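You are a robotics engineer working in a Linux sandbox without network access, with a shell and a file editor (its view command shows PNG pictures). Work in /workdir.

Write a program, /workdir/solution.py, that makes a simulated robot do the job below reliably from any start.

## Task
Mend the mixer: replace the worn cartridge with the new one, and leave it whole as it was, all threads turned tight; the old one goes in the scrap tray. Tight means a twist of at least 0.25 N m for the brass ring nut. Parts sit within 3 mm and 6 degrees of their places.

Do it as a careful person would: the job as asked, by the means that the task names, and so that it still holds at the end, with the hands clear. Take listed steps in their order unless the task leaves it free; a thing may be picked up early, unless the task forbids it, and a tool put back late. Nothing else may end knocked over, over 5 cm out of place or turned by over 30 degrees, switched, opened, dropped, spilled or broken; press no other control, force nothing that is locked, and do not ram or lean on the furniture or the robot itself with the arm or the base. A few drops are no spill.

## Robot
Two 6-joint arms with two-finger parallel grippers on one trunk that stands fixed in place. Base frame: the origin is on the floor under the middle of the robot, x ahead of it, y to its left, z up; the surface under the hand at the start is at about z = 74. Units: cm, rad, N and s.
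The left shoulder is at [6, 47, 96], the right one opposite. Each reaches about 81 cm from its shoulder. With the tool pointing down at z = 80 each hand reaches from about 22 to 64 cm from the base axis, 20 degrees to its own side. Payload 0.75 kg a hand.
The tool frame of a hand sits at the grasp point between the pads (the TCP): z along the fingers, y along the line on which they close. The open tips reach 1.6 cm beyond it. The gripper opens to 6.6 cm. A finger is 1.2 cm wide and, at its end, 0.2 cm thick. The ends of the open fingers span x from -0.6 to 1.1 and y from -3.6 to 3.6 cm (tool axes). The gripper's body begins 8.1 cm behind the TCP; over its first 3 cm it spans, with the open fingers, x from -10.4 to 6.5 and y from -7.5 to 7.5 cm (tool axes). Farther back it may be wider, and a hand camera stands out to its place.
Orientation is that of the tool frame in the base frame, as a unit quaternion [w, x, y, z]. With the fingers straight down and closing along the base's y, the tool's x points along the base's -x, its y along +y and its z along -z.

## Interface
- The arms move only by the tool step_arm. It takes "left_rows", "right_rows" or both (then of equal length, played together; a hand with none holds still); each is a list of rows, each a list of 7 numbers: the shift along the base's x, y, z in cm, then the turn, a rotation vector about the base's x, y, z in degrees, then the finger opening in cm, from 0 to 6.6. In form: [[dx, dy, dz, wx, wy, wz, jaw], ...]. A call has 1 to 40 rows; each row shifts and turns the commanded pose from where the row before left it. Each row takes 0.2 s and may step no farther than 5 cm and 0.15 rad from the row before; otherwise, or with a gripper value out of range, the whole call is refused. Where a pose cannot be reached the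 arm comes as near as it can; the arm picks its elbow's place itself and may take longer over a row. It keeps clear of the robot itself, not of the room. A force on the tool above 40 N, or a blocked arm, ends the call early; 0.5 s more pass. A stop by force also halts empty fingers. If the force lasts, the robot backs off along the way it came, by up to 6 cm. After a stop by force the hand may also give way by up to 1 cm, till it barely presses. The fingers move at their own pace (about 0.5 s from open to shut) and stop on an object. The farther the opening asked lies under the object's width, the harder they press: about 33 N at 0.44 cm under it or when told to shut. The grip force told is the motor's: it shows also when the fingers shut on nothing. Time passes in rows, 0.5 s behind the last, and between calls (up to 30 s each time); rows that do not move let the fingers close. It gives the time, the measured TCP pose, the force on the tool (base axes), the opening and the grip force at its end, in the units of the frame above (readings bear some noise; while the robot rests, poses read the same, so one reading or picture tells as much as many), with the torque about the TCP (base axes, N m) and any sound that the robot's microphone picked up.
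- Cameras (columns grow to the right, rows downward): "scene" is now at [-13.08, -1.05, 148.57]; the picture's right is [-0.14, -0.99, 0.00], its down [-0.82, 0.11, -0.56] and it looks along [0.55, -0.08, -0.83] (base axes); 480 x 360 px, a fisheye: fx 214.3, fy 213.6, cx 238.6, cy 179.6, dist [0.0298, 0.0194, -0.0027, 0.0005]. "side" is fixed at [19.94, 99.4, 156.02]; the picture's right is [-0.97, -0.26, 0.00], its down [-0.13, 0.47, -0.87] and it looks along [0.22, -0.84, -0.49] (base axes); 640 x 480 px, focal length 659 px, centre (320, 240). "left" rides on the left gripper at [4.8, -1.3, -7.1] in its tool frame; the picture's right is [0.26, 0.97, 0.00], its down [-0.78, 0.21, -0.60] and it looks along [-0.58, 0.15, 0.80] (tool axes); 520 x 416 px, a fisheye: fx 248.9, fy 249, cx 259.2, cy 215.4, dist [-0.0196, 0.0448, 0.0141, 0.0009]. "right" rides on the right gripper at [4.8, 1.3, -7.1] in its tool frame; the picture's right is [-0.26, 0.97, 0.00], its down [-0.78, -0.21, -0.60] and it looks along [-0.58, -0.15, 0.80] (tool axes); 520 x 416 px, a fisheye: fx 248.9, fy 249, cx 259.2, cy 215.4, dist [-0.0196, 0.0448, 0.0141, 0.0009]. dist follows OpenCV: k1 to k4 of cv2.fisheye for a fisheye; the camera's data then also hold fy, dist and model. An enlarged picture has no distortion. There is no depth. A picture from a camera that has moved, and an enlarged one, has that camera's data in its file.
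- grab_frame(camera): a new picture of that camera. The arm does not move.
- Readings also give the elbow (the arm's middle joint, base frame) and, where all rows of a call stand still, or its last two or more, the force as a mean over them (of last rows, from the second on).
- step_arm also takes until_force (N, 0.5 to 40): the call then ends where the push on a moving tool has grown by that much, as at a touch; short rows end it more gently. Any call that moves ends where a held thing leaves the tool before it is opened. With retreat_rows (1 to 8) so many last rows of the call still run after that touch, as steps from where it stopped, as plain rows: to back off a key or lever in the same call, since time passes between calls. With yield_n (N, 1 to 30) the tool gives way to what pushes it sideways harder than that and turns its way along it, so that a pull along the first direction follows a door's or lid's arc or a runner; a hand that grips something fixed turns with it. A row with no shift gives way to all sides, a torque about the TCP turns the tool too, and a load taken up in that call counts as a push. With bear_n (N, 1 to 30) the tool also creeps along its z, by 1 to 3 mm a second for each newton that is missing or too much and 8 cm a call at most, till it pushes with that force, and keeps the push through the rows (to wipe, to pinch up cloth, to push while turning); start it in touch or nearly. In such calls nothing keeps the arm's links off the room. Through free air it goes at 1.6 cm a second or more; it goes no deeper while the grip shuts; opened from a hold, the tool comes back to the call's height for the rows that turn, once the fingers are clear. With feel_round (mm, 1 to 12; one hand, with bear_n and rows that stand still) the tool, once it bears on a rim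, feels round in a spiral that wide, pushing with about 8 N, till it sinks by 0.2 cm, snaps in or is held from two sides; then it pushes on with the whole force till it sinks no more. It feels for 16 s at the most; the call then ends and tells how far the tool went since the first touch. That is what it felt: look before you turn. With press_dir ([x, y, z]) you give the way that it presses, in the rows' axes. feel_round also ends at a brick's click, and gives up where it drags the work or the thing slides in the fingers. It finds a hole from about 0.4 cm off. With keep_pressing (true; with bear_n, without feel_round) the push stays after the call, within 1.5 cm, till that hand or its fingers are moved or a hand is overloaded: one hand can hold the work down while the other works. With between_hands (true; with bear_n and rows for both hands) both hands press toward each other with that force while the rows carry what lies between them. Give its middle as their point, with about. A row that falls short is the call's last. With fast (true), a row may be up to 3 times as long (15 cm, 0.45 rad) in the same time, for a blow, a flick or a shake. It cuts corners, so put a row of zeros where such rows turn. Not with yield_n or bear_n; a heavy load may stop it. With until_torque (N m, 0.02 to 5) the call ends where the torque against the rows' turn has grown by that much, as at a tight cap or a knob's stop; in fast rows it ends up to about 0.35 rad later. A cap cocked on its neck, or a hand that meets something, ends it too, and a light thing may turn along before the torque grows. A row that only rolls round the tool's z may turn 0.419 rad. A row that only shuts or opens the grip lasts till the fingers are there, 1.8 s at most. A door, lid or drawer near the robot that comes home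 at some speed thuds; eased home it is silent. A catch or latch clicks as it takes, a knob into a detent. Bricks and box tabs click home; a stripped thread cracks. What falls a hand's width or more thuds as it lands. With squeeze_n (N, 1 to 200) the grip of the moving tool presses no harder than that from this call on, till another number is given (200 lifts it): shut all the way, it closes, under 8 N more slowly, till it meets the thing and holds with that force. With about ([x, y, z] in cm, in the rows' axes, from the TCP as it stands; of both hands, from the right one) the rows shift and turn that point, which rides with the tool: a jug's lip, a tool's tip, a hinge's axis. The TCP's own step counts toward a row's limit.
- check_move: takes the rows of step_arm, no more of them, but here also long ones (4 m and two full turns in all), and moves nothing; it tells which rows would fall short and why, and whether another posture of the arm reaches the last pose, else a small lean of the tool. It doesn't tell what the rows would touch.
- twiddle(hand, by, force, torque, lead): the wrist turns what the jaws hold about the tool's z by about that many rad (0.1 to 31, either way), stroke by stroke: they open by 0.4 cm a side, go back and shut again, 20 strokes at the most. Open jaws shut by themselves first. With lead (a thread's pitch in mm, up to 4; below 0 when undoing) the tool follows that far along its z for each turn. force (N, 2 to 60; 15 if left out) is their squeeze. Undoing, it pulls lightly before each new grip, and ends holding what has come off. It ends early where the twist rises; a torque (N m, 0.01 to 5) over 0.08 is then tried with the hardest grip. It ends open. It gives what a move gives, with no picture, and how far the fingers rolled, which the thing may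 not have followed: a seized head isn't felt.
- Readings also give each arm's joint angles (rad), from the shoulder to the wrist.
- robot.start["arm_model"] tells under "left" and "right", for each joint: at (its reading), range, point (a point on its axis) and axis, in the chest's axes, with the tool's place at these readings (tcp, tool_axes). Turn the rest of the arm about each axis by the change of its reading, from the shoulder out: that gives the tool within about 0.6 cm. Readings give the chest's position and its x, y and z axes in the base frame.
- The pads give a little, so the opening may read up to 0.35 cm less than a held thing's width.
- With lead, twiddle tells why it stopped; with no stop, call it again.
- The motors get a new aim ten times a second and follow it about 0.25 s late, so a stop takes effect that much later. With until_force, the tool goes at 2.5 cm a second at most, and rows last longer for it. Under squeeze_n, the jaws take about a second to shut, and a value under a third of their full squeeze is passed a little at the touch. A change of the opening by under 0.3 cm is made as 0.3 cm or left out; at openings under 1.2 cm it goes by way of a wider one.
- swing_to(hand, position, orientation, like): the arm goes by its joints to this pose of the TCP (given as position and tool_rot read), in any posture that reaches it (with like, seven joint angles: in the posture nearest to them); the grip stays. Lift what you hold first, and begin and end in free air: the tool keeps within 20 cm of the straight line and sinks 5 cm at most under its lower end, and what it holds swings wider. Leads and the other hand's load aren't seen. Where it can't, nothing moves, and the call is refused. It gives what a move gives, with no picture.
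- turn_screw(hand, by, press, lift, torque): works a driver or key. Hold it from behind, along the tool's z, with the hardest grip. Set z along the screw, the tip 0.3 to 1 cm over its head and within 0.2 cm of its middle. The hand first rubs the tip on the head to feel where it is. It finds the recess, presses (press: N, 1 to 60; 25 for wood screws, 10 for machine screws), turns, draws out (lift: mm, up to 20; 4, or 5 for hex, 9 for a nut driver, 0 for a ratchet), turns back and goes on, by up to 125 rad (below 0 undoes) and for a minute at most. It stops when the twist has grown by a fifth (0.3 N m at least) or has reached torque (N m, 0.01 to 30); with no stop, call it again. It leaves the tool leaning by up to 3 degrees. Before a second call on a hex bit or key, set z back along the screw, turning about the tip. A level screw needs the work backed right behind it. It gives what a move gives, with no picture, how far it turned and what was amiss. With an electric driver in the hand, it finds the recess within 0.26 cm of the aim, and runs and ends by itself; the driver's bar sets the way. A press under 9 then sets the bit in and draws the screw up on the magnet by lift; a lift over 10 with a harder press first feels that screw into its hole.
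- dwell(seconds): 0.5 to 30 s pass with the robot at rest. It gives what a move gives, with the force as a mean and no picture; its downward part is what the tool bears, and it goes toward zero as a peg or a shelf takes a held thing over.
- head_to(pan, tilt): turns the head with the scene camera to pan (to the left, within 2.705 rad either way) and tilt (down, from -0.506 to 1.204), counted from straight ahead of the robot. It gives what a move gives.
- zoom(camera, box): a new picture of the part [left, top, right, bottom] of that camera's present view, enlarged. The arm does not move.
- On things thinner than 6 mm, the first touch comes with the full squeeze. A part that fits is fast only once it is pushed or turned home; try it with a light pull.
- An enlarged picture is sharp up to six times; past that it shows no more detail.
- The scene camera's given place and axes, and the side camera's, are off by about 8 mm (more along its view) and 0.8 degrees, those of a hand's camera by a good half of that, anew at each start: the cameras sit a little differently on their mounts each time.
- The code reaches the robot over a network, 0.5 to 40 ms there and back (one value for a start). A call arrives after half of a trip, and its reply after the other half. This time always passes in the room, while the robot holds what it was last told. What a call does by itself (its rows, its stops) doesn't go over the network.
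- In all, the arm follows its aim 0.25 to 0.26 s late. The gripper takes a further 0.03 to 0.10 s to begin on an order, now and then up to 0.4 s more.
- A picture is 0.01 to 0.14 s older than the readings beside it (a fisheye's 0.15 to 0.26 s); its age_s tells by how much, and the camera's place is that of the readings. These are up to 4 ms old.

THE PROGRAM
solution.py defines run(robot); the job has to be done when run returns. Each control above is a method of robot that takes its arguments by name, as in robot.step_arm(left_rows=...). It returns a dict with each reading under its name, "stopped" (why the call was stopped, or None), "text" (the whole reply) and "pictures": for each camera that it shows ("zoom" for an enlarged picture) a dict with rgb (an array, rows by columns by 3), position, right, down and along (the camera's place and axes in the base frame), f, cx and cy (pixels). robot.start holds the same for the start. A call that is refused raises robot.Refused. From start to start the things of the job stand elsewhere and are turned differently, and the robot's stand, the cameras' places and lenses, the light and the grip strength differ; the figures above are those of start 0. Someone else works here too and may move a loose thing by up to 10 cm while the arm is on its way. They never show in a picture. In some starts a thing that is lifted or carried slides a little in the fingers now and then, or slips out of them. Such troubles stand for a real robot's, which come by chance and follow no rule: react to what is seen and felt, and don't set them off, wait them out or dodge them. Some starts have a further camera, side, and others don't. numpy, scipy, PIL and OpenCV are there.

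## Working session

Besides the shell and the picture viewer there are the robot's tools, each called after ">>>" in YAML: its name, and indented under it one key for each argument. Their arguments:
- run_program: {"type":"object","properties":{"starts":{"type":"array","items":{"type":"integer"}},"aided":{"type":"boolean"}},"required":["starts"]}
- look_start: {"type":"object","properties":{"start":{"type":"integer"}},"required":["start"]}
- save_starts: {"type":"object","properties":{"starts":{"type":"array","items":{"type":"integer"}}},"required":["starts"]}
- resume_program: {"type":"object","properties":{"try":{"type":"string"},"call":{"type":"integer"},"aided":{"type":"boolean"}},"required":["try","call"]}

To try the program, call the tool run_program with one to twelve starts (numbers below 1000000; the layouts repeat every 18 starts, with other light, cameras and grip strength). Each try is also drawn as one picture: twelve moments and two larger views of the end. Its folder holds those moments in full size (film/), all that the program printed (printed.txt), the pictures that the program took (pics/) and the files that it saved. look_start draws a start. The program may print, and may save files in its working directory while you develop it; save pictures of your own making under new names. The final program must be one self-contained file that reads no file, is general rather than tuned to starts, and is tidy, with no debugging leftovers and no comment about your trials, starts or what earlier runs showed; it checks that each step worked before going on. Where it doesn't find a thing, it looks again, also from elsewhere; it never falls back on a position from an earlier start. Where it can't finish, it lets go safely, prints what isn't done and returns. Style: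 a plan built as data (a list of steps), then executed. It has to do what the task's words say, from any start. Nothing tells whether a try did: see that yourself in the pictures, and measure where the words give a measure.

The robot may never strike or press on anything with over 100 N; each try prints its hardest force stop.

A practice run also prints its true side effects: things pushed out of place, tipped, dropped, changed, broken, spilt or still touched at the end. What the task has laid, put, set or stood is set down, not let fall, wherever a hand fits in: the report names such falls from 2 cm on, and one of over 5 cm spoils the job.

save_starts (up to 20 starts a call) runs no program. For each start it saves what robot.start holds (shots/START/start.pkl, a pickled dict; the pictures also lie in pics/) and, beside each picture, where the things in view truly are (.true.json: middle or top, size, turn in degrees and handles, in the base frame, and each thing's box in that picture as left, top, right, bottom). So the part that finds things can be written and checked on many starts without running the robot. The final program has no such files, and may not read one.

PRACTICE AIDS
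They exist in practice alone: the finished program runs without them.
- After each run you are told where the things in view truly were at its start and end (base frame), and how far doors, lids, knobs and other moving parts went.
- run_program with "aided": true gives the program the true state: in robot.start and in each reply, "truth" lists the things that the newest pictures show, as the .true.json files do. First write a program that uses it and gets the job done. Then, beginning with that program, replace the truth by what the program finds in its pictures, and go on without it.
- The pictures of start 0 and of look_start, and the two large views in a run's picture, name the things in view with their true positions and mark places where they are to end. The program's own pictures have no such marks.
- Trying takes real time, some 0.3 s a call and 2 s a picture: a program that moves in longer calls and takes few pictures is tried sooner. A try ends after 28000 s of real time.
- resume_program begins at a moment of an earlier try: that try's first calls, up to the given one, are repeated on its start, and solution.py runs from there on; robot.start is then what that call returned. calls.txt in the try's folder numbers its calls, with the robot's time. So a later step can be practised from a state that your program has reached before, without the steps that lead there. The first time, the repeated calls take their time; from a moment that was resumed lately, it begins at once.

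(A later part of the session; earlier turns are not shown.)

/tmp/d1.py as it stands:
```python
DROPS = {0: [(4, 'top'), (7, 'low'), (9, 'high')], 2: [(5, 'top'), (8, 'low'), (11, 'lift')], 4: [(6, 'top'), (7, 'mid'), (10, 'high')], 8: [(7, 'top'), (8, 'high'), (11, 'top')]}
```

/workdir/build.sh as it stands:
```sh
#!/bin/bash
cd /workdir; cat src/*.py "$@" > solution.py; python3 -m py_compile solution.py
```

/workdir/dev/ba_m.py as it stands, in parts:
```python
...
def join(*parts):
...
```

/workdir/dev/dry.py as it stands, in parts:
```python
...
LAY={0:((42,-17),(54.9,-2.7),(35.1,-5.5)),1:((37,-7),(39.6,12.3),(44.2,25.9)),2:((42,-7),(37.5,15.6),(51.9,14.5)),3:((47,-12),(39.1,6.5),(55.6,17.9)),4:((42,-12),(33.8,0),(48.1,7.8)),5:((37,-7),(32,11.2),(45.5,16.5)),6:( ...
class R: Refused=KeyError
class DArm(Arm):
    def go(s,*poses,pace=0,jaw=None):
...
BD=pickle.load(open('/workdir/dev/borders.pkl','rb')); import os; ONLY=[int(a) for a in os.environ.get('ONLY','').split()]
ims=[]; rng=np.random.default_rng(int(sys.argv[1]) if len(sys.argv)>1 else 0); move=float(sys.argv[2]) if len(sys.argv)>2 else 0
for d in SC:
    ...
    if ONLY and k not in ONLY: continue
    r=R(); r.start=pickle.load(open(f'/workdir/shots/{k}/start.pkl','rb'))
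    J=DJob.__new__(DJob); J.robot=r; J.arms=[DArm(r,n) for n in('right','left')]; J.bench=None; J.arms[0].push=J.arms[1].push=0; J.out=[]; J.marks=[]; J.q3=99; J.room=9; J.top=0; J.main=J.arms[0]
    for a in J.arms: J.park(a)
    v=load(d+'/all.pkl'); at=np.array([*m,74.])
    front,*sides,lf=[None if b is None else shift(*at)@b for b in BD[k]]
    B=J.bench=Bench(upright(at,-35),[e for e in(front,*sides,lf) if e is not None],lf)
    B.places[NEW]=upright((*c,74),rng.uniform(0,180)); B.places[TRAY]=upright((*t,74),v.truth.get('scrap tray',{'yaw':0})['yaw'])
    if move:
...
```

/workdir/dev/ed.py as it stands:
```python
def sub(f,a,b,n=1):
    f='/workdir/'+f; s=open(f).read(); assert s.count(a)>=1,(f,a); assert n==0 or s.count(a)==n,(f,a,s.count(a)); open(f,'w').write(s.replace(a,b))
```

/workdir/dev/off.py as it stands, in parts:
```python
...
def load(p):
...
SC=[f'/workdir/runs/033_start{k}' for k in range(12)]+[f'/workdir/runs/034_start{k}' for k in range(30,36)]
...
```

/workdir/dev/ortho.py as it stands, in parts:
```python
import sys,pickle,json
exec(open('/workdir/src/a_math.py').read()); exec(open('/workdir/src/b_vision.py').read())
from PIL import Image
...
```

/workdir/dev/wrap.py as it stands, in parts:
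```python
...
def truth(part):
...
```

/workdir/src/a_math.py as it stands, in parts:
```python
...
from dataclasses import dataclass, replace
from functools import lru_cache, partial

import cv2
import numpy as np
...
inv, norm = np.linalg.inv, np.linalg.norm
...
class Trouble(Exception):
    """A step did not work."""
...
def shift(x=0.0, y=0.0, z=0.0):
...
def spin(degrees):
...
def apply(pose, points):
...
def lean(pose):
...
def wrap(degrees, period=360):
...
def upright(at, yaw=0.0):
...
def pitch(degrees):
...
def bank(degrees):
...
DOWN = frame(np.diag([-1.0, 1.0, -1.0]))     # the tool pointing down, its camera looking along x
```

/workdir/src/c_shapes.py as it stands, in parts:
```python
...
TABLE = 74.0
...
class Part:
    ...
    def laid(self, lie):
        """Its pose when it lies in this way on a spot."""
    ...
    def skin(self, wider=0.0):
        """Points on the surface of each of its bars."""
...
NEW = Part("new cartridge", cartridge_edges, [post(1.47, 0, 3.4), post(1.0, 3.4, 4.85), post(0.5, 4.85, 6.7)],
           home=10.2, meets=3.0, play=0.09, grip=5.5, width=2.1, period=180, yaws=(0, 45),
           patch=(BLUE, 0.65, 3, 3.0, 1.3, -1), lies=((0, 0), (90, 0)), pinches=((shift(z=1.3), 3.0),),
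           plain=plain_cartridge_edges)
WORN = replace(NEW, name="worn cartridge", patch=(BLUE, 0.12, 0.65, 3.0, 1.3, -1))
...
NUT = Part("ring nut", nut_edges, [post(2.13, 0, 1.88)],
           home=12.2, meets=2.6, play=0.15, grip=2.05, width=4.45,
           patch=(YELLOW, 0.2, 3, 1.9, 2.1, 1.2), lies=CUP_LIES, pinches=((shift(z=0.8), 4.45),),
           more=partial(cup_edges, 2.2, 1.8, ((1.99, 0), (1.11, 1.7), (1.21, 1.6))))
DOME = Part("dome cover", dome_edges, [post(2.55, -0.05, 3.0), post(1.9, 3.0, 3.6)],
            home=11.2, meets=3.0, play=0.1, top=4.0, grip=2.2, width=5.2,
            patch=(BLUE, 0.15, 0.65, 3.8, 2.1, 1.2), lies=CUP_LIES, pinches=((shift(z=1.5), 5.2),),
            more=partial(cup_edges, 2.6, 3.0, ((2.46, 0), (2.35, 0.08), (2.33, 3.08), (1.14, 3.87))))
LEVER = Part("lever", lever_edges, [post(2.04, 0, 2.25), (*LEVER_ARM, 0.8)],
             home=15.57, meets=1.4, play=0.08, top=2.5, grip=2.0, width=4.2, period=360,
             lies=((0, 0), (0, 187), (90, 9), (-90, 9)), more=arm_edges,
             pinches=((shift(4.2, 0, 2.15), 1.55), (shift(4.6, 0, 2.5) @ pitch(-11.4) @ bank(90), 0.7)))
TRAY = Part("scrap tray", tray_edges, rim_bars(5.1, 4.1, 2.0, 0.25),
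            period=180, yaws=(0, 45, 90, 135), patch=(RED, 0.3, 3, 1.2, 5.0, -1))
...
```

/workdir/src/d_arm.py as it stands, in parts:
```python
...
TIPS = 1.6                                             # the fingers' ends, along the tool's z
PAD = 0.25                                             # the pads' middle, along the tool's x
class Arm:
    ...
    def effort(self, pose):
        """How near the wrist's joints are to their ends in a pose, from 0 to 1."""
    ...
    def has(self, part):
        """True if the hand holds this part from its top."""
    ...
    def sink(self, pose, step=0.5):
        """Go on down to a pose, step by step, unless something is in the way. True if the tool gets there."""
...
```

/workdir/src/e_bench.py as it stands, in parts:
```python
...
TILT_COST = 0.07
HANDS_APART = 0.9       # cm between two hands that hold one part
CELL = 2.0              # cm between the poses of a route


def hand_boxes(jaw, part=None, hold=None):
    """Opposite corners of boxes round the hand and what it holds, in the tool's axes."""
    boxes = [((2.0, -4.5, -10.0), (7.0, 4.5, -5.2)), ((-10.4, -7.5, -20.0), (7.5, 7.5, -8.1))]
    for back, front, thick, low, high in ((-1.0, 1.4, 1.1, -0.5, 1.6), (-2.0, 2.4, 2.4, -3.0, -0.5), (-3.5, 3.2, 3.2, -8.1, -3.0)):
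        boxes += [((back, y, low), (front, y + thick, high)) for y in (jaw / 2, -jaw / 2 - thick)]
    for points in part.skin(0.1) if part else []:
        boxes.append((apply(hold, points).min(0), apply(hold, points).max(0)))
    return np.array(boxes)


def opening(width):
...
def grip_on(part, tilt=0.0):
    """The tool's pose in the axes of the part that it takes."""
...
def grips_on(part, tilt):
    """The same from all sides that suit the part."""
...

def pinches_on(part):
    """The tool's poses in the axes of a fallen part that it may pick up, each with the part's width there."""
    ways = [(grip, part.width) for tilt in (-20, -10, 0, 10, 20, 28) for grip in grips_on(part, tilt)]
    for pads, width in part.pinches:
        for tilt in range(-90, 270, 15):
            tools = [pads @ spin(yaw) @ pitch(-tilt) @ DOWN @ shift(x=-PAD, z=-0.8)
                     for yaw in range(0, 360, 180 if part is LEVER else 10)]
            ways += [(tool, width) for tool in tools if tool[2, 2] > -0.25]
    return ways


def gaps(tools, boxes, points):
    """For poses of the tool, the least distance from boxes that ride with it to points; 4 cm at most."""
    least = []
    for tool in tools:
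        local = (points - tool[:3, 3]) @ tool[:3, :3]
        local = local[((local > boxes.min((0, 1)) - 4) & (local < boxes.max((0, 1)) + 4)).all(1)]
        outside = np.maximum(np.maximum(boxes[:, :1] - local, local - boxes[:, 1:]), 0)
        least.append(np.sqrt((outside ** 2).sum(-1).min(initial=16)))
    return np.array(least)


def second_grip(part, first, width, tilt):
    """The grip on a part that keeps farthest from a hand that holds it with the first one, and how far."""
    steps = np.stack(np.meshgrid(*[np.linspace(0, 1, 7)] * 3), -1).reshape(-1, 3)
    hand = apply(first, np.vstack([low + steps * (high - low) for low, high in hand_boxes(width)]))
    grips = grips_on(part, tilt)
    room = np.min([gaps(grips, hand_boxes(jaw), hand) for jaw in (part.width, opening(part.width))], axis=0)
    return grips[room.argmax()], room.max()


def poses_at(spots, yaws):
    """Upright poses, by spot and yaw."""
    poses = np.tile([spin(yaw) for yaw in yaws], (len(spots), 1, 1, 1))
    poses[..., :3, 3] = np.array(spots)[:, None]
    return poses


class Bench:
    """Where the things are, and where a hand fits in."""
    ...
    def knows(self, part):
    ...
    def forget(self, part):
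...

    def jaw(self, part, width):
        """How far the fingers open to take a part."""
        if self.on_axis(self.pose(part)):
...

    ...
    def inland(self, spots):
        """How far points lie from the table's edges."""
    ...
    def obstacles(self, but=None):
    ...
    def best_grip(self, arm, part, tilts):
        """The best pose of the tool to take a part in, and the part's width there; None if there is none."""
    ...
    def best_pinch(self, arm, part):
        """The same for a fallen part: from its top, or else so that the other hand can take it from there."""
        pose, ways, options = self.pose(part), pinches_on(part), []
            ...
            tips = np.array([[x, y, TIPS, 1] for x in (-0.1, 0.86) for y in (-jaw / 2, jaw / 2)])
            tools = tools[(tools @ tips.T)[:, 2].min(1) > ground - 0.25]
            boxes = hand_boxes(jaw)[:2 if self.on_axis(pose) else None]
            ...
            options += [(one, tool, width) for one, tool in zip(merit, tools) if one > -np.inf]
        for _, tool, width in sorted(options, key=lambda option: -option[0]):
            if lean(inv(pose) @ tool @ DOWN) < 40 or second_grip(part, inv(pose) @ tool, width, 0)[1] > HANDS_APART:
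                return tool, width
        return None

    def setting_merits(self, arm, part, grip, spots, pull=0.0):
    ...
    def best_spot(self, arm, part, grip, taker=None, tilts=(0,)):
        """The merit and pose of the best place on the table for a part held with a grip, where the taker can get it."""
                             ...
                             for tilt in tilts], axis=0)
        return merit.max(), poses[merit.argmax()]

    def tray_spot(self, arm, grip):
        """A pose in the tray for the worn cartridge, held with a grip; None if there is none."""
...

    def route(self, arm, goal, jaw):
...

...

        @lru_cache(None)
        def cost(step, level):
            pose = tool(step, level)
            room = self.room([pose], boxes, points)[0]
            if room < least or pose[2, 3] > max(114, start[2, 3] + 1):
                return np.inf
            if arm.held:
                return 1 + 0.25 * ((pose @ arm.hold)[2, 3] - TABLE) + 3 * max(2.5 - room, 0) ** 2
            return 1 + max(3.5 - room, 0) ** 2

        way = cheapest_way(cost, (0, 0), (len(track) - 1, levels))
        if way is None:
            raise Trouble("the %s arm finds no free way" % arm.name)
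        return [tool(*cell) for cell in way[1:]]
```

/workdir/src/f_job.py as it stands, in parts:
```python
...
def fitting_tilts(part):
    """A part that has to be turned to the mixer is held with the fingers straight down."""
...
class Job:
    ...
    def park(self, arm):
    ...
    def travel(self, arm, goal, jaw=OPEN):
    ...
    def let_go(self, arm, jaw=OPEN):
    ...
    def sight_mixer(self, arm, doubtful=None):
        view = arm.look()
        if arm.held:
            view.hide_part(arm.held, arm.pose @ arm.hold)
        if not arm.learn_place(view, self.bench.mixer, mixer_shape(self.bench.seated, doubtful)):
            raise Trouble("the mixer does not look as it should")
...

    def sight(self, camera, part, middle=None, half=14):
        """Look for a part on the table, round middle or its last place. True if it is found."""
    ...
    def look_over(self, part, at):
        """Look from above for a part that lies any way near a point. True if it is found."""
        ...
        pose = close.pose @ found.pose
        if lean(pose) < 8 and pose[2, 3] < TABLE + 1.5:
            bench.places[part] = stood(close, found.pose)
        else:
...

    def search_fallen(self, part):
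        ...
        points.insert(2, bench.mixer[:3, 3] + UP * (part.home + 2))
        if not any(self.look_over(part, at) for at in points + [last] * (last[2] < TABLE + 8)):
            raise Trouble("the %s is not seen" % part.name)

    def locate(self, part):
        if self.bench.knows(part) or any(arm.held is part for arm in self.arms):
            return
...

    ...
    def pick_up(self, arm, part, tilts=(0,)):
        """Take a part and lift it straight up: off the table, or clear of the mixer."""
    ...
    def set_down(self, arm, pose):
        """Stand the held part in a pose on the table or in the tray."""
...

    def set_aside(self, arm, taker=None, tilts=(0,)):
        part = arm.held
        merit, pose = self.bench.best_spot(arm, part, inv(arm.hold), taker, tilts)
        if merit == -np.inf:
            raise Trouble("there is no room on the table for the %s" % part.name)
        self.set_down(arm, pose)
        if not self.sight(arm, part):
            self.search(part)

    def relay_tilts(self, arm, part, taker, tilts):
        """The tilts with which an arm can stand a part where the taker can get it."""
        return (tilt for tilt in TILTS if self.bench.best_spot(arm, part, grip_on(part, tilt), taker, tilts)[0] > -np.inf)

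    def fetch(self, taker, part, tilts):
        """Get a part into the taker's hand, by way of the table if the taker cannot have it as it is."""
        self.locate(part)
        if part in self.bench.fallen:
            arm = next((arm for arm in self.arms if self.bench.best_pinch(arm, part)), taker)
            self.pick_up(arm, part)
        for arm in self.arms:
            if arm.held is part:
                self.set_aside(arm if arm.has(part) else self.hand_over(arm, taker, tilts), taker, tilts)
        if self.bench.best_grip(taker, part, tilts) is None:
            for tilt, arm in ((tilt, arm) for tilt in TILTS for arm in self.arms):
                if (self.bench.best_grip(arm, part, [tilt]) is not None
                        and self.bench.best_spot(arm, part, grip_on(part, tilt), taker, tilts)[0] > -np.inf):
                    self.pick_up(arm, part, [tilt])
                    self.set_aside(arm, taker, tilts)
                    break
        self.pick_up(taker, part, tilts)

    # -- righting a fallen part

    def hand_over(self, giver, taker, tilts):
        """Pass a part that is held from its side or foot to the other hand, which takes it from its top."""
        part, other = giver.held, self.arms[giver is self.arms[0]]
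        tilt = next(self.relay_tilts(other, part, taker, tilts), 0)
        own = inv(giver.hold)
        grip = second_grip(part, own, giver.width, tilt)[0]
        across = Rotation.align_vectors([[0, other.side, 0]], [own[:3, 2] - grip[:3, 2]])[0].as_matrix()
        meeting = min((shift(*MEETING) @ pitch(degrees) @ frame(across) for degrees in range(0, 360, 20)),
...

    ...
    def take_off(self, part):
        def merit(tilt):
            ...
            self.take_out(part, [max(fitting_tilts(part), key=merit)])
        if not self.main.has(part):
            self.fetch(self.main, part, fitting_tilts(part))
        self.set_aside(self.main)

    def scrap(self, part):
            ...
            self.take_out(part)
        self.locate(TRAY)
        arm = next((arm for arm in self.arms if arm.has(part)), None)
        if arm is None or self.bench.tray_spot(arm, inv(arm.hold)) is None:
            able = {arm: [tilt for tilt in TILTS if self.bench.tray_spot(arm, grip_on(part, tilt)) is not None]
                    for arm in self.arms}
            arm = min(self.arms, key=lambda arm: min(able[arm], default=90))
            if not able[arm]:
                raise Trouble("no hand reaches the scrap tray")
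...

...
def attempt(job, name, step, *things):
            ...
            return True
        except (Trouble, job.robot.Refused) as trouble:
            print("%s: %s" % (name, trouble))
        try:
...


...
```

```bash
cd /workdir && python3 - <<'E'
exec(open('dev/ed.py').read())
sub('src/f_job.py','''        if not any(self.look_over(part, at) for at in points + [last] * (last[2] < TABLE + 8)):''',
'''        if last[2] < TABLE + 8:
            points.append(last)
        if not any(self.look_over(part, at) for at in points):''')
sub('src/f_job.py','''        if lean(pose) < 8 and pose[2, 3] < TABLE + 1.5:
''','''        if lean(pose) < 8 and pose[2, 3] < TABLE + 1.5 and not bench.in_tray(pose):
''')
sub('src/e_bench.py','''    def jaw(self, part, width):''','''    def in_tray(self, pose):
        return TRAY in self.places and (abs(inv(self.places[TRAY]) @ pose)[:2, 3] < (5.4, 4.4)).all()

    def jaw(self, part, width):''')
sub('src/f_job.py','''    def relay_tilts(self, arm, part, taker, tilts):
        """The tilts with which an arm can stand a part where the taker can get it."""
        return (tilt for tilt in TILTS if self.bench.best_spot(arm, part, grip_on(part, tilt), taker, tilts)[0] > -np.inf)

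    def fetch(self, taker, part, tilts):
        """Get a part into the taker's hand, by way of the table if the taker cannot have it as it is."""
        self.locate(part)
        if part in self.bench.fallen:
            arm = next((arm for arm in self.arms if self.bench.best_pinch(arm, part)), taker)
            self.pick_up(arm, part)
        for arm in self.arms:
            if arm.held is part:
                self.set_aside(arm if arm.has(part) else self.hand_over(arm, taker, tilts), taker, tilts)
        if self.bench.best_grip(taker, part, tilts) is None:
            for tilt, arm in ((tilt, arm) for tilt in TILTS for arm in self.arms):
                if (self.bench.best_grip(arm, part, [tilt]) is not None
                        and self.bench.best_spot(arm, part, grip_on(part, tilt), taker, tilts)[0] > -np.inf):
                    self.pick_up(arm, part, [tilt])
                    self.set_aside(arm, taker, tilts)
                    break
        self.pick_up(taker, part, tilts)
''','''    def stand_ready(self, taker, part, tilts):
        """See to it that a part stands on the table where the taker can get it with one of these tilts."""
        bench = self.bench
        self.locate(part)
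        if part in bench.fallen:
            self.pick_up(next((arm for arm in self.arms if bench.best_pinch(arm, part)), taker), part)
        for arm in self.arms:
            if arm.held is part:
                self.set_aside(arm if arm.has(part) else self.hand_over(arm, taker, tilts), taker, tilts)
        if bench.best_grip(taker, part, tilts) is None:
            for tilt, arm in product(TILTS, self.arms):
                if bench.best_grip(arm, part, [tilt]) and bench.can_relay(arm, part, tilt, taker, tilts):
                    self.pick_up(arm, part, [tilt])
                    return self.set_aside(arm, taker, tilts)

    def fetch(self, taker, part, tilts):
        self.stand_ready(taker, part, tilts)
        self.pick_up(taker, part, tilts)
''')
sub('src/f_job.py','''        tilt = next(self.relay_tilts(other, part, taker, tilts), 0)
''','''        tilt = next((tilt for tilt in TILTS if self.bench.can_relay(other, part, tilt, taker, tilts)), 0)
''')
sub('src/e_bench.py','''    def tray_spot(self''','''    def can_relay(self, arm, part, tilt, taker, tilts):
        return self.best_spot(arm, part, grip_on(part, tilt), taker, tilts)[0] > -np.inf

    def tray_spot(self''')
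sub('src/a_math.py','''from functools import lru_cache, partial
''','''from functools import lru_cache, partial
from itertools import product
''')
sub('src/f_job.py','''        if not self.main.has(part):
            self.fetch(self.main, part, fitting_tilts(part))
        self.set_aside(self.main)
''','''        if self.main.has(part):
            self.set_aside(self.main)
        else:
            self.stand_ready(self.main, part, fitting_tilts(part))
''')
E
cat > /tmp/q.py <<'E'
# dry run of rescues: random fallen poses
src=open('/workdir/dev/dry.py').read(); exec(src[:src.index("ims=[]; rng")])
rng=np.random.default_rng(int(sys.argv[1]))
class FJob(DJob):
    def sight_fallen(s,*a): return True
    def close_in(s,arm,part,pose,grip):
        arm.go(pose@grip); s.out.append(f'HO th{lean(inv(s.arms[arm is s.arms[0]].hold)@DOWN):.0f} eff {arm.effort(arm.pose):.2f}/{s.arms[arm is s.arms[0]].effort(s.arms[arm is s.arms[0]].pose):.2f}'); return inv(arm.pose)@pose
for it in range(int(sys.argv[2])):
    d=SC[rng.integers(18)]; k=int(d.split('start')[-1])%18; m,c,t=LAY[k]; t0=time.time()
    r=R(); r.start=pickle.load(open(f'/workdir/shots/{k}/start.pkl','rb'))
    J=FJob.__new__(FJob); J.robot=r; J.arms=[DArm(r,n) for n in('right','left')]; J.bench=None; J.arms[0].push=J.arms[1].push=0; J.out=[]; J.marks=[]; J.q3=99; J.room=9; J.top=0; J.main=J.arms[0]
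    for a in J.arms: J.park(a)
    J.out=[]
    v=load(d+'/all.pkl'); at=np.array([*m,74.])
    front,*sides,lf=[None if b is None else shift(*at)@b for b in BD[k]]
    B=J.bench=Bench(upright(at,-35),[e for e in(front,*sides,lf) if e is not None],lf)
    B.places[NEW]=upright((*c,74),rng.uniform(0,180)); B.places[TRAY]=upright((*t,74),v.truth.get('scrap tray',{'yaw':0})['yaw'])
    n=rng.integers(4); part=[LEVER,DOME,NUT,WORN][n]
    for p in [LEVER,DOME,NUT][:n]: J.take_off(p)
    J.out=[]; B.forget(part); lie=part.lies[rng.integers(len(part.lies))]
    if lie==(0,16): lie=(180,0)
    while True:
        pose=upright(at+[*rng.uniform((-15,-16),(12,25)),0],rng.uniform(0,360))@part.laid(lie); pts=apply(pose,np.vstack(part.skin()))
        if B.inland(pts).min()>0 and norm(pts[:,None]-B.obstacles(),axis=-1).min()>0.5 and not B.in_tray(pose) and (abs(inv(B.mixer)@pose)[:2,3]>(5,7.5)).any(): break
    B.places[part]=pose
    if lie!=(0,0): B.fallen.add(part)
    try: J.stand_ready(J.main,part,fitting_tilts(part) if part is not WORN else TILTS); J.out.append('ok' if B.best_grip(J.main,part,fitting_tilts(part) if part is not WORN else TILTS) else 'NOGRIP')
    except Trouble as e: J.out.append(f'FAIL {e}')
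    print(k,part.name[:5],lie,(pose[:2,3]).round(),f'gap{norm(pts[:,None]-B.obstacles(part),axis=-1).min():.1f} {time.time()-t0:.0f}s',' '.join(J.out)[:200],flush=True)
E
cp /tmp/q.py dev/dryfall.py; export OMP_NUM_THREADS=1; (python3 dev/dryfall.py 1 20 > /tmp/a.txt 2>&1 & python3 dev/dryfall.py 2 20 > /tmp/b.txt 2>&1; wait); cat /tmp/a.txt /tmp/b.txt
```

```text
8 ring  (0, 0) [ 53. -15.] gap3.8 8s NOGRIP
2 dome  (180, 0) [35. -4.] gap0.5 3s FAIL the right hand cannot get at the dome cover
6 dome  (90, 0) [60.  1.] gap1.5 3s FAIL the right hand cannot get at the dome cover
4 worn  (0, 0) [31. 12.] gap9.0 7s ok
5 lever (0, 187) [36.  8.] gap1.5 0s FAIL the right hand cannot get at the lever
13 lever (90, 9) [50.  7.] gap5.7 0s FAIL the right hand cannot get at the lever
11 dome  (180, 0) [41.  6.] gap7.0 10s (take dome r1.3) HO th150 eff 0.73/0.74 l:dome(37,8) t0 r4.0 ok
11 ring  (90, 0) [43. 12.] gap7.0 7s FAIL the right hand cannot get at the ring nut
0 dome  (180, 0) [52.  1.] gap0.8 9s HO th150 eff 0.73/0.73 r:dome(32,4) t0 r2.3 ok
7 dome  (0, 0) [ 48. -24.] gap1.6 3s NOGRIP
5 lever (0, 187) [39. 10.] gap1.4 0s FAIL the right hand cannot get at the lever
2 worn  (0, 0) [ 54. -13.] gap3.3 8s NOGRIP
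5 lever (-90, 9) [34.  5.] gap2.6 0s FAIL the right hand cannot get at the lever
13 dome  (180, 0) [ 37. -24.] gap0.6 8s (take dome r0.5) HO th180 eff 0.65/0.65 l:dome(30,-4) t0 r2.4 ok
7 dome  (90, 0) [44.  7.] gap4.7 3s FAIL the right hand cannot get at the dome cover
5 ring  (180, 0) [ 36. -20.] gap2.7 13s (take ring r0.8) HO th180 eff 0.65/0.65 l:ring(40,7) t0 r1.5 ok
10 lever (-90, 9) [ 47. -11.] gap0.9 0s FAIL the right hand cannot get at the lever
9 worn  (0, 0) [ 55. -28.] gap4.6 9s ok
12 lever (-90, 9) [44. -8.] gap2.3 0s FAIL the right hand cannot get at the lever
4 lever (0, 187) [ 53. -20.] gap2.6 0s FAIL the right hand cannot get at the lever
15 dome  (180, 0) [34. -8.] gap7.7 10s HO th180 eff 0.65/0.65 l:dome(37,0) t0 r4.0 ok
14 worn  (0, 0) [ 34. -11.] gap0.5 10s ok
4 lever (90, 9) [ 31. -19.] gap3.6 1s FAIL the right hand cannot get at the lever
12 dome  (180, 0) [43. -3.] gap4.2 13s HO th180 eff 0.64/0.65 l:dome(35,-1) t0 r3.1 ok
8 worn  (0, 0) [40.  0.] gap1.7 10s ok
14 lever (0, 0) [ 33. -20.] gap2.3 0s NOGRIP
4 ring  (90, 0) [ 52. -25.] gap7.4 5s FAIL the right hand cannot get at the ring nut
16 worn  (90, 0) [ 47. -30.] gap3.0 10s FAIL the right hand cannot get at the worn cartridge
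1 ring  (90, 0) [44. 10.] gap0.9 6s FAIL the right hand cannot get at the ring nut
8 dome  (180, 0) [53. -3.] gap2.4 3s FAIL the right hand cannot get at the dome cover
14 lever (90, 9) [ 47. -31.] gap0.7 0s FAIL the right hand cannot get at the lever
10 ring  (0, 0) [ 33. -12.] gap1.6 5s NOGRIP
9 worn  (0, 0) [ 51. -23.] gap0.9 9s NOGRIP
17 ring  (0, 0) [ 46. -16.] gap1.6 6s NOGRIP
3 worn  (90, 0) [38. 11.] gap1.7 12s FAIL the right hand cannot get at the worn cartridge
8 worn  (90, 0) [51. 13.] gap3.9 20s (take worn r0.6) HO th105 eff 0.68/0.67 r:worn(30,4) t0 r2.7 ok
14 ring  (180, 0) [ 31. -27.] gap2.0 16s (take ring r0.3) HO th165 eff 0.63/0.63 l:ring(45,6) t0 r2.9 ok
4 worn  (0, 0) [ 35. -26.] gap1.9 9s ok
11 dome  (180, 0) [30. 11.] gap6.3 17s (take dome r1.3) HO th165 eff 0.57/0.57 l:dome(37,8) t0 r4.0 ok
3 lever (0, 187) [ 34. -15.] gap3.2 0s FAIL the right hand cannot get at the lever
```

```bash
cd /workdir && cat > /tmp/q.py <<'E'
exec(open('/workdir/dev/off.py').read())
for part in (WORN,NUT,DOME,LEVER):
  for pads,width in part.pinches:
    print(part.name,width)
    for tilt in (0,15,28):
        print('  ',tilt,[ (th,round(float(second_grip(part,pads@pitch(-th)@DOWN@shift(x=-PAD,z=-0.8),width,tilt)[1]),1)) for th in (-90,-75,75,90,105,120,135,150,180,210,240,255)])
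for lie in LEVER.lies[1:]:
    pose=LEVER.laid(lie); ground=apply(pose,LEVER.skin(0.1)[0])[:,2].min()
    for g,w in pinches_on(LEVER):
        t=pose@g
        if lean(t@DOWN)<20:
            jaw=opening(w-.7); tips=np.array([[x, y, TIPS, 1] for x in (-0.1, 0.86) for y in (-jaw / 2, jaw / 2)])
            print(lie,w,f'lean {lean(t@DOWN):.0f} tips {(t@tips.T)[2].min():.2f} ground {ground:.2f} th {lean(g@DOWN):.0f} second {second_grip(LEVER,g,w,0)[1]:.1f}')
E
python3 /tmp/q.py
```

```text
worn cartridge 3.0
   0 [(-90, 0.5), (-75, 0.1), (75, 0.0), (90, 0.4), (105, 1.0), (120, 1.3), (135, 1.4), (150, 1.4), (180, 1.8), (210, 1.4), (240, 1.4), (255, 1.1)]
   15 [(-90, 0.8), (-75, 0.4), (75, 0.3), (90, 0.7), (105, 1.1), (120, 1.3), (135, 1.5), (150, 1.5), (180, 1.7), (210, 1.6), (240, 1.3), (255, 1.2)]
   28 [(-90, 1.1), (-75, 0.5), (75, 0.5), (90, 1.0), (105, 1.1), (120, 1.3), (135, 1.6), (150, 1.6), (180, 1.7), (210, 1.7), (240, 1.4), (255, 1.2)]
ring nut 4.45
   0 [(-90, 0.0), (-75, 0.0), (75, 0.0), (90, 0.0), (105, 0.0), (120, 0.4), (135, 1.0), (150, 1.0), (180, 1.4), (210, 1.0), (240, 0.5), (255, 0.0)]
   15 [(-90, 0.0), (-75, 0.0), (75, 0.0), (90, 0.0), (105, 0.0), (120, 0.0), (135, 0.6), (150, 0.8), (180, 1.1), (210, 0.8), (240, 0.1), (255, 0.0)]
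   28 [(-90, 0.0), (-75, 0.0), (75, 0.0), (90, 0.0), (105, 0.0), (120, 0.0), (135, 0.1), (150, 0.8), (180, 1.0), (210, 0.8), (240, 0.0), (255, 0.0)]
dome cover 5.2
   0 [(-90, 0.0), (-75, 0.0), (75, 0.0), (90, 0.0), (105, 0.4), (120, 0.4), (135, 0.6), (150, 1.3), (180, 1.5), (210, 1.3), (240, 0.4), (255, 0.4)]
   15 [(-90, 0.0), (-75, 0.0), (75, 0.0), (90, 0.0), (105, 0.0), (120, 0.2), (135, 0.2), (150, 0.7), (180, 1.4), (210, 0.8), (240, 0.2), (255, 0.0)]
   28 [(-90, 0.0), (-75, 0.0), (75, 0.0), (90, 0.0), (105, 0.0), (120, 0.2), (135, 0.2), (150, 0.4), (180, 1.4), (210, 0.4), (240, 0.2), (255, 0.0)]
lever 1.55
   0 [(-90, 1.3), (-75, 1.0), (75, 0.0), (90, 0.0), (105, 0.0), (120, 0.0), (135, 0.0), (150, 0.0), (180, 0.8), (210, 0.7), (240, 1.2), (255, 1.3)]
   15 [(-90, 1.6), (-75, 1.3), (75, 0.0), (90, 0.0), (105, 0.0), (120, 0.0), (135, 0.0), (150, 0.0), (180, 0.5), (210, 1.3), (240, 1.6), (255, 1.7)]
   28 [(-90, 1.9), (-75, 1.8), (75, 0.0), (90, 0.0), (105, 0.0), (120, 0.0), (135, 0.0), (150, 0.0), (180, 0.6), (210, 1.6), (240, 1.4), (255, 1.6)]
lever 0.7
   0 [(-90, 1.2), (-75, 0.6), (75, 0.0), (90, 0.0), (105, 0.0), (120, 0.0), (135, 0.0), (150, 0.0), (180, 0.0), (210, 0.0), (240, 0.6), (255, 0.6)]
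   15 [(-90, 2.0), (-75, 1.9), (75, 0.0), (90, 0.0), (105, 0.0), (120, 0.0), (135, 0.0), (150, 0.0), (180, 0.0), (210, 0.2), (240, 1.6), (255, 1.9)]
   28 [(-90, 2.3), (-75, 2.2), (75, 0.0), (90, 0.0), (105, 0.0), (120, 0.0), (135, 0.0), (150, 0.0), (180, 0.0), (210, 1.3), (240, 2.2), (255, 2.2)]
(0, 187) 1.55 lean 8 tips 0.02 ground -0.01 th 165 second 0.8
(0, 187) 1.55 lean 7 tips 0.03 ground -0.01 th 180 second 0.8
(0, 187) 1.55 lean 7 tips -0.00 ground -0.01 th 180 second 0.9
(0, 187) 1.55 lean 8 tips -0.01 ground -0.01 th 165 second 0.7
(90, 9) 0.7 lean 6 tips 0.47 ground -0.05 th 93 second 0.0
(90, 9) 0.7 lean 9 tips 0.42 ground -0.05 th 90 second 0.0
(90, 9) 0.7 lean 9 tips 0.46 ground -0.05 th 90 second 0.0
(90, 9) 0.7 lean 6 tips 0.44 ground -0.05 th 93 second 0.0
(-90, 9) 0.7 lean 6 tips 0.49 ground -0.05 th 93 second 0.0
(-90, 9) 0.7 lean 9 tips 0.48 ground -0.05 th 90 second 0.0
(-90, 9) 0.7 lean 9 tips 0.44 ground -0.05 th 90 second 0.0
(-90, 9) 0.7 lean 6 tips 0.46 ground -0.05 th 93 second 0.0
```

```bash
cd /workdir && python3 - <<'E'
exec(open('dev/ed.py').read())
sub('src/e_bench.py','''def hand_boxes(jaw, part=None, hold=None):
    """Opposite corners of boxes round the hand and what it holds, in the tool's axes."""
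    boxes = [((2.0, -4.5, -10.0), (7.0, 4.5, -5.2)), ((-10.4, -7.5, -20.0), (7.5, 7.5, -8.1))]
    for back, front, thick, low, high in ((-1.0, 1.4, 1.1, -0.5, 1.6), (-2.0, 2.4, 2.4, -3.0, -0.5), (-3.5, 3.2, 3.2, -8.1, -3.0)):
        boxes += [((back, y, low), (front, y + thick, high)) for y in (jaw / 2, -jaw / 2 - thick)]
''','''def hand_boxes(jaw, part=None, hold=None, cuts=(0, 2.1, 4.6, 9.7)):
    """Opposite corners of boxes round the hand and what it holds, in the tool's axes.

    The fingers are cut into boxes at these distances from their ends.
    """
    boxes = [((2.0, -4.5, -10.0), (7.0, 4.5, -5.2)), ((-10.4, -7.5, -20.0), (7.5, 7.5, -8.1))]
    for near, far in zip(cuts, cuts[1:]):
        back, front, thick = (np.interp(far, (0, 2.1, 4.6, 9.7), sizes) for sizes in FINGER)
        boxes += [((back, y, TIPS - far), (front, y + thick, TIPS - near)) for y in (jaw / 2, -jaw / 2 - thick)]
''')
sub('src/e_bench.py','''CELL = 2.0 ''','''FINGER = (-0.2, -1.0, -2.0, -3.5), (0.9, 1.4, 2.4, 3.2), (0.25, 1.1, 2.4, 3.2)     # back, front and thickness
CELL = 2.0 ''')
sub('src/e_bench.py','''    steps = np.stack(np.meshgrid(*[np.linspace(0, 1, 7)] * 3), -1).reshape(-1, 3)
    hand = apply(first, np.vstack([low + steps * (high - low) for low, high in hand_boxes(width)]))
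    grips = grips_on(part, tilt)
    room = np.min([gaps(grips, hand_boxes(jaw), hand) for jaw in (part.width, opening(part.width))], axis=0)
''','''    boxes = partial(hand_boxes, cuts=(0, 0.7, 1.4, 2.1, 3, 4, 5, 7, 9.7))
    steps = np.stack(np.meshgrid(*[np.linspace(0, 1, 5)] * 3), -1).reshape(-1, 3)
    hand = apply(first, np.vstack([low + steps * (high - low) for low, high in boxes(width)]))
    grips = np.array([spin(yaw) @ grip_on(part, tilt) for yaw in range(0, 360, 15)
                      if part is not LEVER or abs(wrap(yaw, 180)) < 50])
    room = np.min([gaps(grips, boxes(jaw), hand) for jaw in (part.width, opening(part.width))], axis=0)
''')
sub('src/c_shapes.py','''pinches=((shift(4.2, 0, 2.15), 1.55), (shift(4.6, 0, 2.5) @ pitch(-11.4) @ bank(90), 0.7)))''',
'''pinches=((shift(4.8, 0, 2.2), 1.55), (shift(6.2, 0, 2.82) @ pitch(-11.4) @ bank(90), 0.7)))''')
E
time python3 /tmp/q.py
```

```text
worn cartridge 3.0
   0 [(-90, 1.2), (-75, 0.8), (75, 0.0), (90, 1.1), (105, 1.6), (120, 1.9), (135, 1.9), (150, 1.9), (180, 1.9), (210, 1.8), (240, 1.8), (255, 1.6)]
   15 [(-90, 1.4), (-75, 0.9), (75, 0.8), (90, 1.4), (105, 1.6), (120, 1.9), (135, 2.0), (150, 1.9), (180, 2.0), (210, 1.9), (240, 1.8), (255, 1.6)]
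   28 [(-90, 1.5), (-75, 1.0), (75, 0.9), (90, 1.5), (105, 1.6), (120, 2.0), (135, 2.1), (150, 2.0), (180, 2.1), (210, 2.0), (240, 1.9), (255, 1.7)]
ring nut 4.45
   0 [(-90, 0.0), (-75, 0.0), (75, 0.0), (90, 0.2), (105, 0.6), (120, 1.1), (135, 1.3), (150, 1.4), (180, 1.7), (210, 1.4), (240, 1.1), (255, 0.7)]
   15 [(-90, 0.0), (-75, 0.0), (75, 0.0), (90, 0.0), (105, 0.3), (120, 0.8), (135, 1.1), (150, 1.4), (180, 1.6), (210, 1.4), (240, 0.9), (255, 0.4)]
   28 [(-90, 0.0), (-75, 0.0), (75, 0.0), (90, 0.0), (105, 0.3), (120, 0.5), (135, 0.9), (150, 1.3), (180, 1.5), (210, 1.4), (240, 0.6), (255, 0.3)]
dome cover 5.2
   0 [(-90, 0.0), (-75, 0.0), (75, 0.0), (90, 0.3), (105, 0.7), (120, 1.1), (135, 1.5), (150, 1.7), (180, 2.1), (210, 1.7), (240, 1.2), (255, 1.0)]
   15 [(-90, 0.0), (-75, 0.0), (75, 0.0), (90, 0.0), (105, 0.4), (120, 0.8), (135, 1.2), (150, 1.5), (180, 2.0), (210, 1.6), (240, 0.9), (255, 0.4)]
   28 [(-90, 0.0), (-75, 0.0), (75, 0.0), (90, 0.0), (105, 0.3), (120, 0.7), (135, 0.9), (150, 1.2), (180, 1.8), (210, 1.3), (240, 0.7), (255, 0.1)]
lever 1.55
   0 [(-90, 2.3), (-75, 1.6), (75, 0.0), (90, 0.0), (105, 0.0), (120, 0.0), (135, 0.0), (150, 0.3), (180, 2.1), (210, 2.2), (240, 2.4), (255, 2.4)]
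   15 [(-90, 2.9), (-75, 2.5), (75, 0.0), (90, 0.0), (105, 0.0), (120, 0.0), (135, 0.0), (150, 0.3), (180, 2.0), (210, 2.7), (240, 2.8), (255, 2.9)]
   28 [(-90, 3.1), (-75, 3.1), (75, 0.0), (90, 0.0), (105, 0.0), (120, 0.0), (135, 0.0), (150, 0.4), (180, 2.0), (210, 3.0), (240, 3.0), (255, 3.0)]
lever 0.7
   0 [(-90, 1.9), (-75, 1.9), (75, 0.0), (90, 0.0), (105, 0.0), (120, 0.0), (135, 0.0), (150, 0.0), (180, 1.1), (210, 1.4), (240, 1.7), (255, 1.7)]
   15 [(-90, 4.0), (-75, 4.0), (75, 0.0), (90, 0.0), (105, 0.0), (120, 0.0), (135, 0.0), (150, 0.4), (180, 2.5), (210, 2.7), (240, 3.7), (255, 3.8)]
   28 [(-90, 4.0), (-75, 4.0), (75, 0.0), (90, 0.0), (105, 0.0), (120, 0.0), (135, 0.0), (150, 0.4), (180, 3.4), (210, 4.0), (240, 4.0), (255, 4.0)]
(0, 187) 1.55 lean 8 tips 0.05 ground -0.01 th 165 second 2.1
(0, 187) 1.55 lean 7 tips 0.05 ground -0.01 th 180 second 2.1
(0, 187) 1.55 lean 7 tips 0.02 ground -0.01 th 180 second 2.2
(0, 187) 1.55 lean 8 tips 0.01 ground -0.01 th 165 second 2.2
(90, 9) 0.7 lean 6 tips 0.22 ground -0.05 th 93 second 0.7
(90, 9) 0.7 lean 9 tips 0.17 ground -0.05 th 90 second 1.1
(90, 9) 0.7 lean 9 tips 0.21 ground -0.05 th 90 second 0.3
(90, 9) 0.7 lean 6 tips 0.19 ground -0.05 th 93 second 0.0
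(-90, 9) 0.7 lean 6 tips 0.24 ground -0.05 th 93 second 0.7
(-90, 9) 0.7 lean 9 tips 0.23 ground -0.05 th 90 second 0.3
(-90, 9) 0.7 lean 9 tips 0.19 ground -0.05 th 90 second 1.1
(-90, 9) 0.7 lean 6 tips 0.21 ground -0.05 th 93 second 0.0
real	0m17.313s
user	0m14.600s
sys	0m2.911s
```

```bash
cd /workdir && python3 - <<'E'
exec(open('dev/ed.py').read())
sub('src/e_bench.py','HANDS_APART = 0.9 ','HANDS_APART = 0.5 ')
s=open('src/e_bench.py').read()
a=s.index('def pinches_on(part):'); b=s.index('def gaps(')
old=s[a:b]; s=s.replace(old,'')
new='''@lru_cache(None)
def pinches_on(part):
    """The tool's poses in the axes of a fallen part that it may pick up, each with the part's width there.

    They take it from its top, or else so that the other hand can take it from there.
    """
    ways = [(grip, part.width) for tilt in (-20, -10, 0, 10, 20, 28) for grip in grips_on(part, tilt)]
    alike = ([0], [180]) if part is LEVER else [range(0, 360, 10)]
    for (pads, width), tilt, yaws in product(part.pinches, range(-90, 270, 15), alike):
        tools = [pads @ spin(yaw) @ pitch(-tilt) @ DOWN @ shift(x=-PAD, z=-0.8) for yaw in yaws]
        if tools[0][2, 2] > -0.25 and second_grip(part, tools[0], width, 0)[1] > HANDS_APART:
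            ways += [(tool, width) for tool in tools]
    return ways


'''
s=s.replace('def poses_at(',new+'def poses_at(')
open('src/e_bench.py','w').write(s)
sub('src/e_bench.py','''        """The same for a fallen part: from its top, or else so that the other hand can take it from there."""''','''        """The same for a fallen part."""''')
sub('src/e_bench.py','''        for _, tool, width in sorted(options, key=lambda option: -option[0]):
            if lean(inv(pose) @ tool @ DOWN) < 40 or second_grip(part, inv(pose) @ tool, width, 0)[1] > HANDS_APART:
                return tool, width
        return None
''','''        return max(options, key=lambda option: option[0])[1:] if options else None
''')
sub('src/e_bench.py','> ground - 0.25]','> ground - 0.4]')
s=open('src/f_job.py').read()
a=s.index('    def set_aside('); b=s.index('    def fetch(')
s=s[:a]+'''    def set_aside(self, arm, taker=None, tilts=(0,)):
        """Stand the held part on the table; if that can be, where the taker can get it."""
        part = arm.held
        pose = self.bench.best_spot(arm, part, inv(arm.hold), taker, tilts)[1]
        pose = self.bench.best_spot(arm, part, inv(arm.hold))[1] if pose is None else pose
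        if pose is None:
            raise Trouble("there is no room on the table for the %s" % part.name)
        self.set_down(arm, pose)
        if not self.sight(arm, part):
            self.bench.forget(part)
            self.locate(part)

    def put_back(self, arm):
        """Lay the held part down as it was picked up."""
        tool = self.bench.last[arm.held] @ inv(arm.hold)
        self.travel(arm, shift(z=3.2) @ tool)
        arm.sink(tool)
        self.let_go(arm, opening(arm.width))

    def stand_ready(self, taker, part, tilts):
        """See to it that a part stands on the table where the taker can get it with one of these tilts."""
        bench = self.bench
        for _ in range(4):
            self.locate(part)
            if bench.knows(part) and part not in bench.fallen and bench.best_grip(taker, part, tilts):
                return
            arm = self.holder(part) or self.get_hold(part, taker, tilts)
            self.set_aside(arm if arm.has(part) else self.hand_over(arm, taker, tilts), taker, tilts)
        raise Trouble("the %s does not come within the %s hand's reach" % (part.name, taker.name))

    def holder(self, part):
        return next((arm for arm in self.arms if arm.held is part), None)

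    def get_hold(self, part, taker, tilts):
        """Pick a part up with a hand that can bring it to the taker, or else in any way. Gives that hand."""
        bench = self.bench
        for tilt, arm in product(() if part in bench.fallen else TILTS, self.arms):
            if bench.best_grip(arm, part, [tilt]) and bench.can_relay(arm, part, tilt, taker, tilts):
                self.pick_up(arm, part, [tilt])
                return arm
        bench.fallen.add(part)
        arm = next((arm for arm in self.arms if bench.best_pinch(arm, part)), taker)
        self.pick_up(arm, part)
        return arm

'''+s[b:]
open('src/f_job.py','w').write(s)
sub('src/f_job.py','''        if self.bench.knows(part) or any(arm.held is part for arm in self.arms):''','''        if self.bench.knows(part) or self.holder(part):''')
sub('src/f_job.py','''            if arm.held:
                self.set_aside(arm)
            self.park(arm)''','''            if arm.held:
                (self.set_aside if arm.has(arm.held) else self.put_back)(arm)
            self.park(arm)''')
sub('src/e_bench.py','''        return merit.max(), poses[merit.argmax()]
''','''        return merit.max(), poses[merit.argmax()] if np.isfinite(merit).any() else None
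''')
sub('src/e_bench.py','''taker, tilts)[0] > -np.inf

    def tray''','''taker, tilts)[1] is not None

    def tray''')
sub('src/f_job.py','''        self.locate(TRAY)
        arm = next((arm for arm in self.arms if arm.has(part)), None)
        if arm is None or self.bench.tray_spot(arm, inv(arm.hold)) is None:
''','''        self.locate(TRAY)
        self.locate(part)
        arm = self.holder(part)
        if not arm and self.bench.in_tray(self.bench.pose(part)) and not self.pincher(part):
            return
        if not arm or not arm.has(part) or self.bench.tray_spot(arm, inv(arm.hold)) is None:
''')
sub('src/f_job.py','''        arm = next((arm for arm in self.arms if bench.best_pinch(arm, part)), taker)
''','''        arm = self.pincher(part) or taker
''')
sub('src/f_job.py','''    def get_hold(''','''    def pincher(self, part):
        return next((arm for arm in self.arms if self.bench.best_pinch(arm, part)), None)

    def get_hold(''')
sub('src/f_job.py','''        except (Trouble, job.robot.Refused) as trouble:
            print("%s: %s" % (name, trouble))''','''        except (Trouble, job.robot.Refused) as trouble:
            print("%s: %s" % (name, trouble))''')
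sub('dev/dryfall.py',"    def sight_fallen(s,*a): return True\n","    def sight_fallen(s,*a): return True\n")
E
export OMP_NUM_THREADS=1; (python3 dev/dryfall.py 1 20 > /tmp/a.txt 2>&1 & python3 dev/dryfall.py 2 20 > /tmp/b.txt 2>&1; wait); cat /tmp/a.txt /tmp/b.txt | sed 's/the right hand cannot get at the/NOGET/'
```

```text
8 ring  (0, 0) [ 53. -15.] gap3.8 7s FAIL NOGET ring nut
2 dome  (180, 0) [35. -4.] gap0.5 4s FAIL NOGET dome cover
6 dome  (90, 0) [60.  1.] gap1.5 3s FAIL NOGET dome cover
4 worn  (0, 0) [31. 12.] gap9.0 6s ok
5 lever (0, 187) [36.  8.] gap1.5 4s FAIL NOGET lever
13 lever (90, 9) [50.  7.] gap5.7 10s HO th93 eff 0.69/0.61 r:leve(29,-6) t0 r2.7 (take leve r0.8) l:leve(28,-6) t0 r2.3 ok
11 dome  (180, 0) [41.  6.] gap7.0 11s (take dome r1.3) HO th150 eff 0.73/0.74 l:dome(37,8) t0 r4.0 ok
11 ring  (90, 0) [43. 12.] gap7.0 16s HO th105 eff 0.31/0.30 r:ring(25,-9) t0 r2.0 ok
0 dome  (180, 0) [52.  1.] gap0.8 9s HO th150 eff 0.73/0.73 r:dome(32,4) t0 r2.3 ok
7 dome  (0, 0) [ 48. -24.] gap1.6 3s FAIL NOGET dome cover
5 lever (0, 187) [39. 10.] gap1.4 6s (take leve r0.2) HO th180 eff 0.64/0.61 r:leve(28,2) t0 r2.5 ok
2 worn  (0, 0) [ 54. -13.] gap3.3 12s FAIL NOGET worn cartridge
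5 lever (-90, 9) [34.  5.] gap2.6 6s HO th87 eff 0.66/0.67 l:leve(27,4) t0 r2.7 ok
13 dome  (180, 0) [ 37. -24.] gap0.6 10s (take dome r0.5) HO th180 eff 0.64/0.65 l:dome(30,-4) t0 r2.4 ok
7 dome  (90, 0) [44.  7.] gap4.7 7s HO th105 eff 0.56/0.56 r:dome(44,-2) t0 r1.0 ok
5 ring  (180, 0) [ 36. -20.] gap2.7 14s (take ring r0.8) HO th180 eff 0.65/0.65 l:ring(40,7) t0 r1.5 ok
10 lever (-90, 9) [ 47. -11.] gap0.9 0s FAIL NOGET lever
9 worn  (0, 0) [ 55. -28.] gap4.6 12s ok
12 lever (-90, 9) [44. -8.] gap2.3 7s (take leve r0.5) HO th87 eff 0.66/0.67 l:leve(34,-2) t0 r2.9 ok
4 lever (0, 187) [ 53. -20.] gap2.6 0s FAIL NOGET lever
15 dome  (180, 0) [34. -8.] gap7.7 11s HO th180 eff 0.65/0.65 l:dome(37,0) t0 r4.0 ok
14 worn  (0, 0) [ 34. -11.] gap0.5 8s ok
4 lever (90, 9) [ 31. -19.] gap3.6 10s HO th90 eff 0.49/0.34 l:leve(30,6) t0 r3.4 l:leve(29,-9) t20 r1.6 ok
12 dome  (180, 0) [43. -3.] gap4.2 13s HO th180 eff 0.65/0.65 l:dome(35,-1) t0 r3.1 ok
8 worn  (0, 0) [40.  0.] gap1.7 11s ok
14 lever (0, 0) [ 33. -20.] gap2.3 0s FAIL NOGET lever
4 ring  (90, 0) [ 52. -25.] gap7.4 8s FAIL NOGET ring nut
16 worn  (90, 0) [ 47. -30.] gap3.0 23s (take worn r0.8) HO th90 eff 0.29/0.27 l:worn(38,0) t0 r3.3 ok
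1 ring  (90, 0) [44. 10.] gap0.9 9s FAIL NOGET ring nut
8 dome  (180, 0) [53. -3.] gap2.4 5s FAIL NOGET dome cover
14 lever (90, 9) [ 47. -31.] gap0.7 0s FAIL NOGET lever
10 ring  (0, 0) [ 33. -12.] gap1.6 11s (take ring r0.8) FAIL there is no room on the table for the ring nut
9 worn  (0, 0) [ 51. -23.] gap0.9 11s FAIL NOGET worn cartridge
17 ring  (0, 0) [ 46. -16.] gap1.6 9s FAIL NOGET ring nut
3 worn  (90, 0) [38. 11.] gap1.7 13s FAIL NOGET worn cartridge
8 worn  (90, 0) [51. 13.] gap3.9 19s (take worn r0.6) HO th105 eff 0.32/0.31 r:worn(30,4) t0 r2.7 ok
14 ring  (180, 0) [ 31. -27.] gap2.0 13s (take ring r0.3) HO th165 eff 0.57/0.58 l:ring(45,6) t0 r2.9 ok
4 worn  (0, 0) [ 35. -26.] gap1.9 9s ok
11 dome  (180, 0) [30. 11.] gap6.3 13s (take dome r1.3) HO th165 eff 0.65/0.65 l:dome(37,8) t0 r4.0 ok
3 lever (0, 187) [ 34. -15.] gap3.2 7s (take leve r1.1) HO th165 eff 0.57/0.52 l:leve(34,-2) t0 r2.4 ok
```

```bash
cd /workdir && ./build.sh dev/wrap.py dev/inject.py /tmp/d1.py
```

```text
(no output)
```

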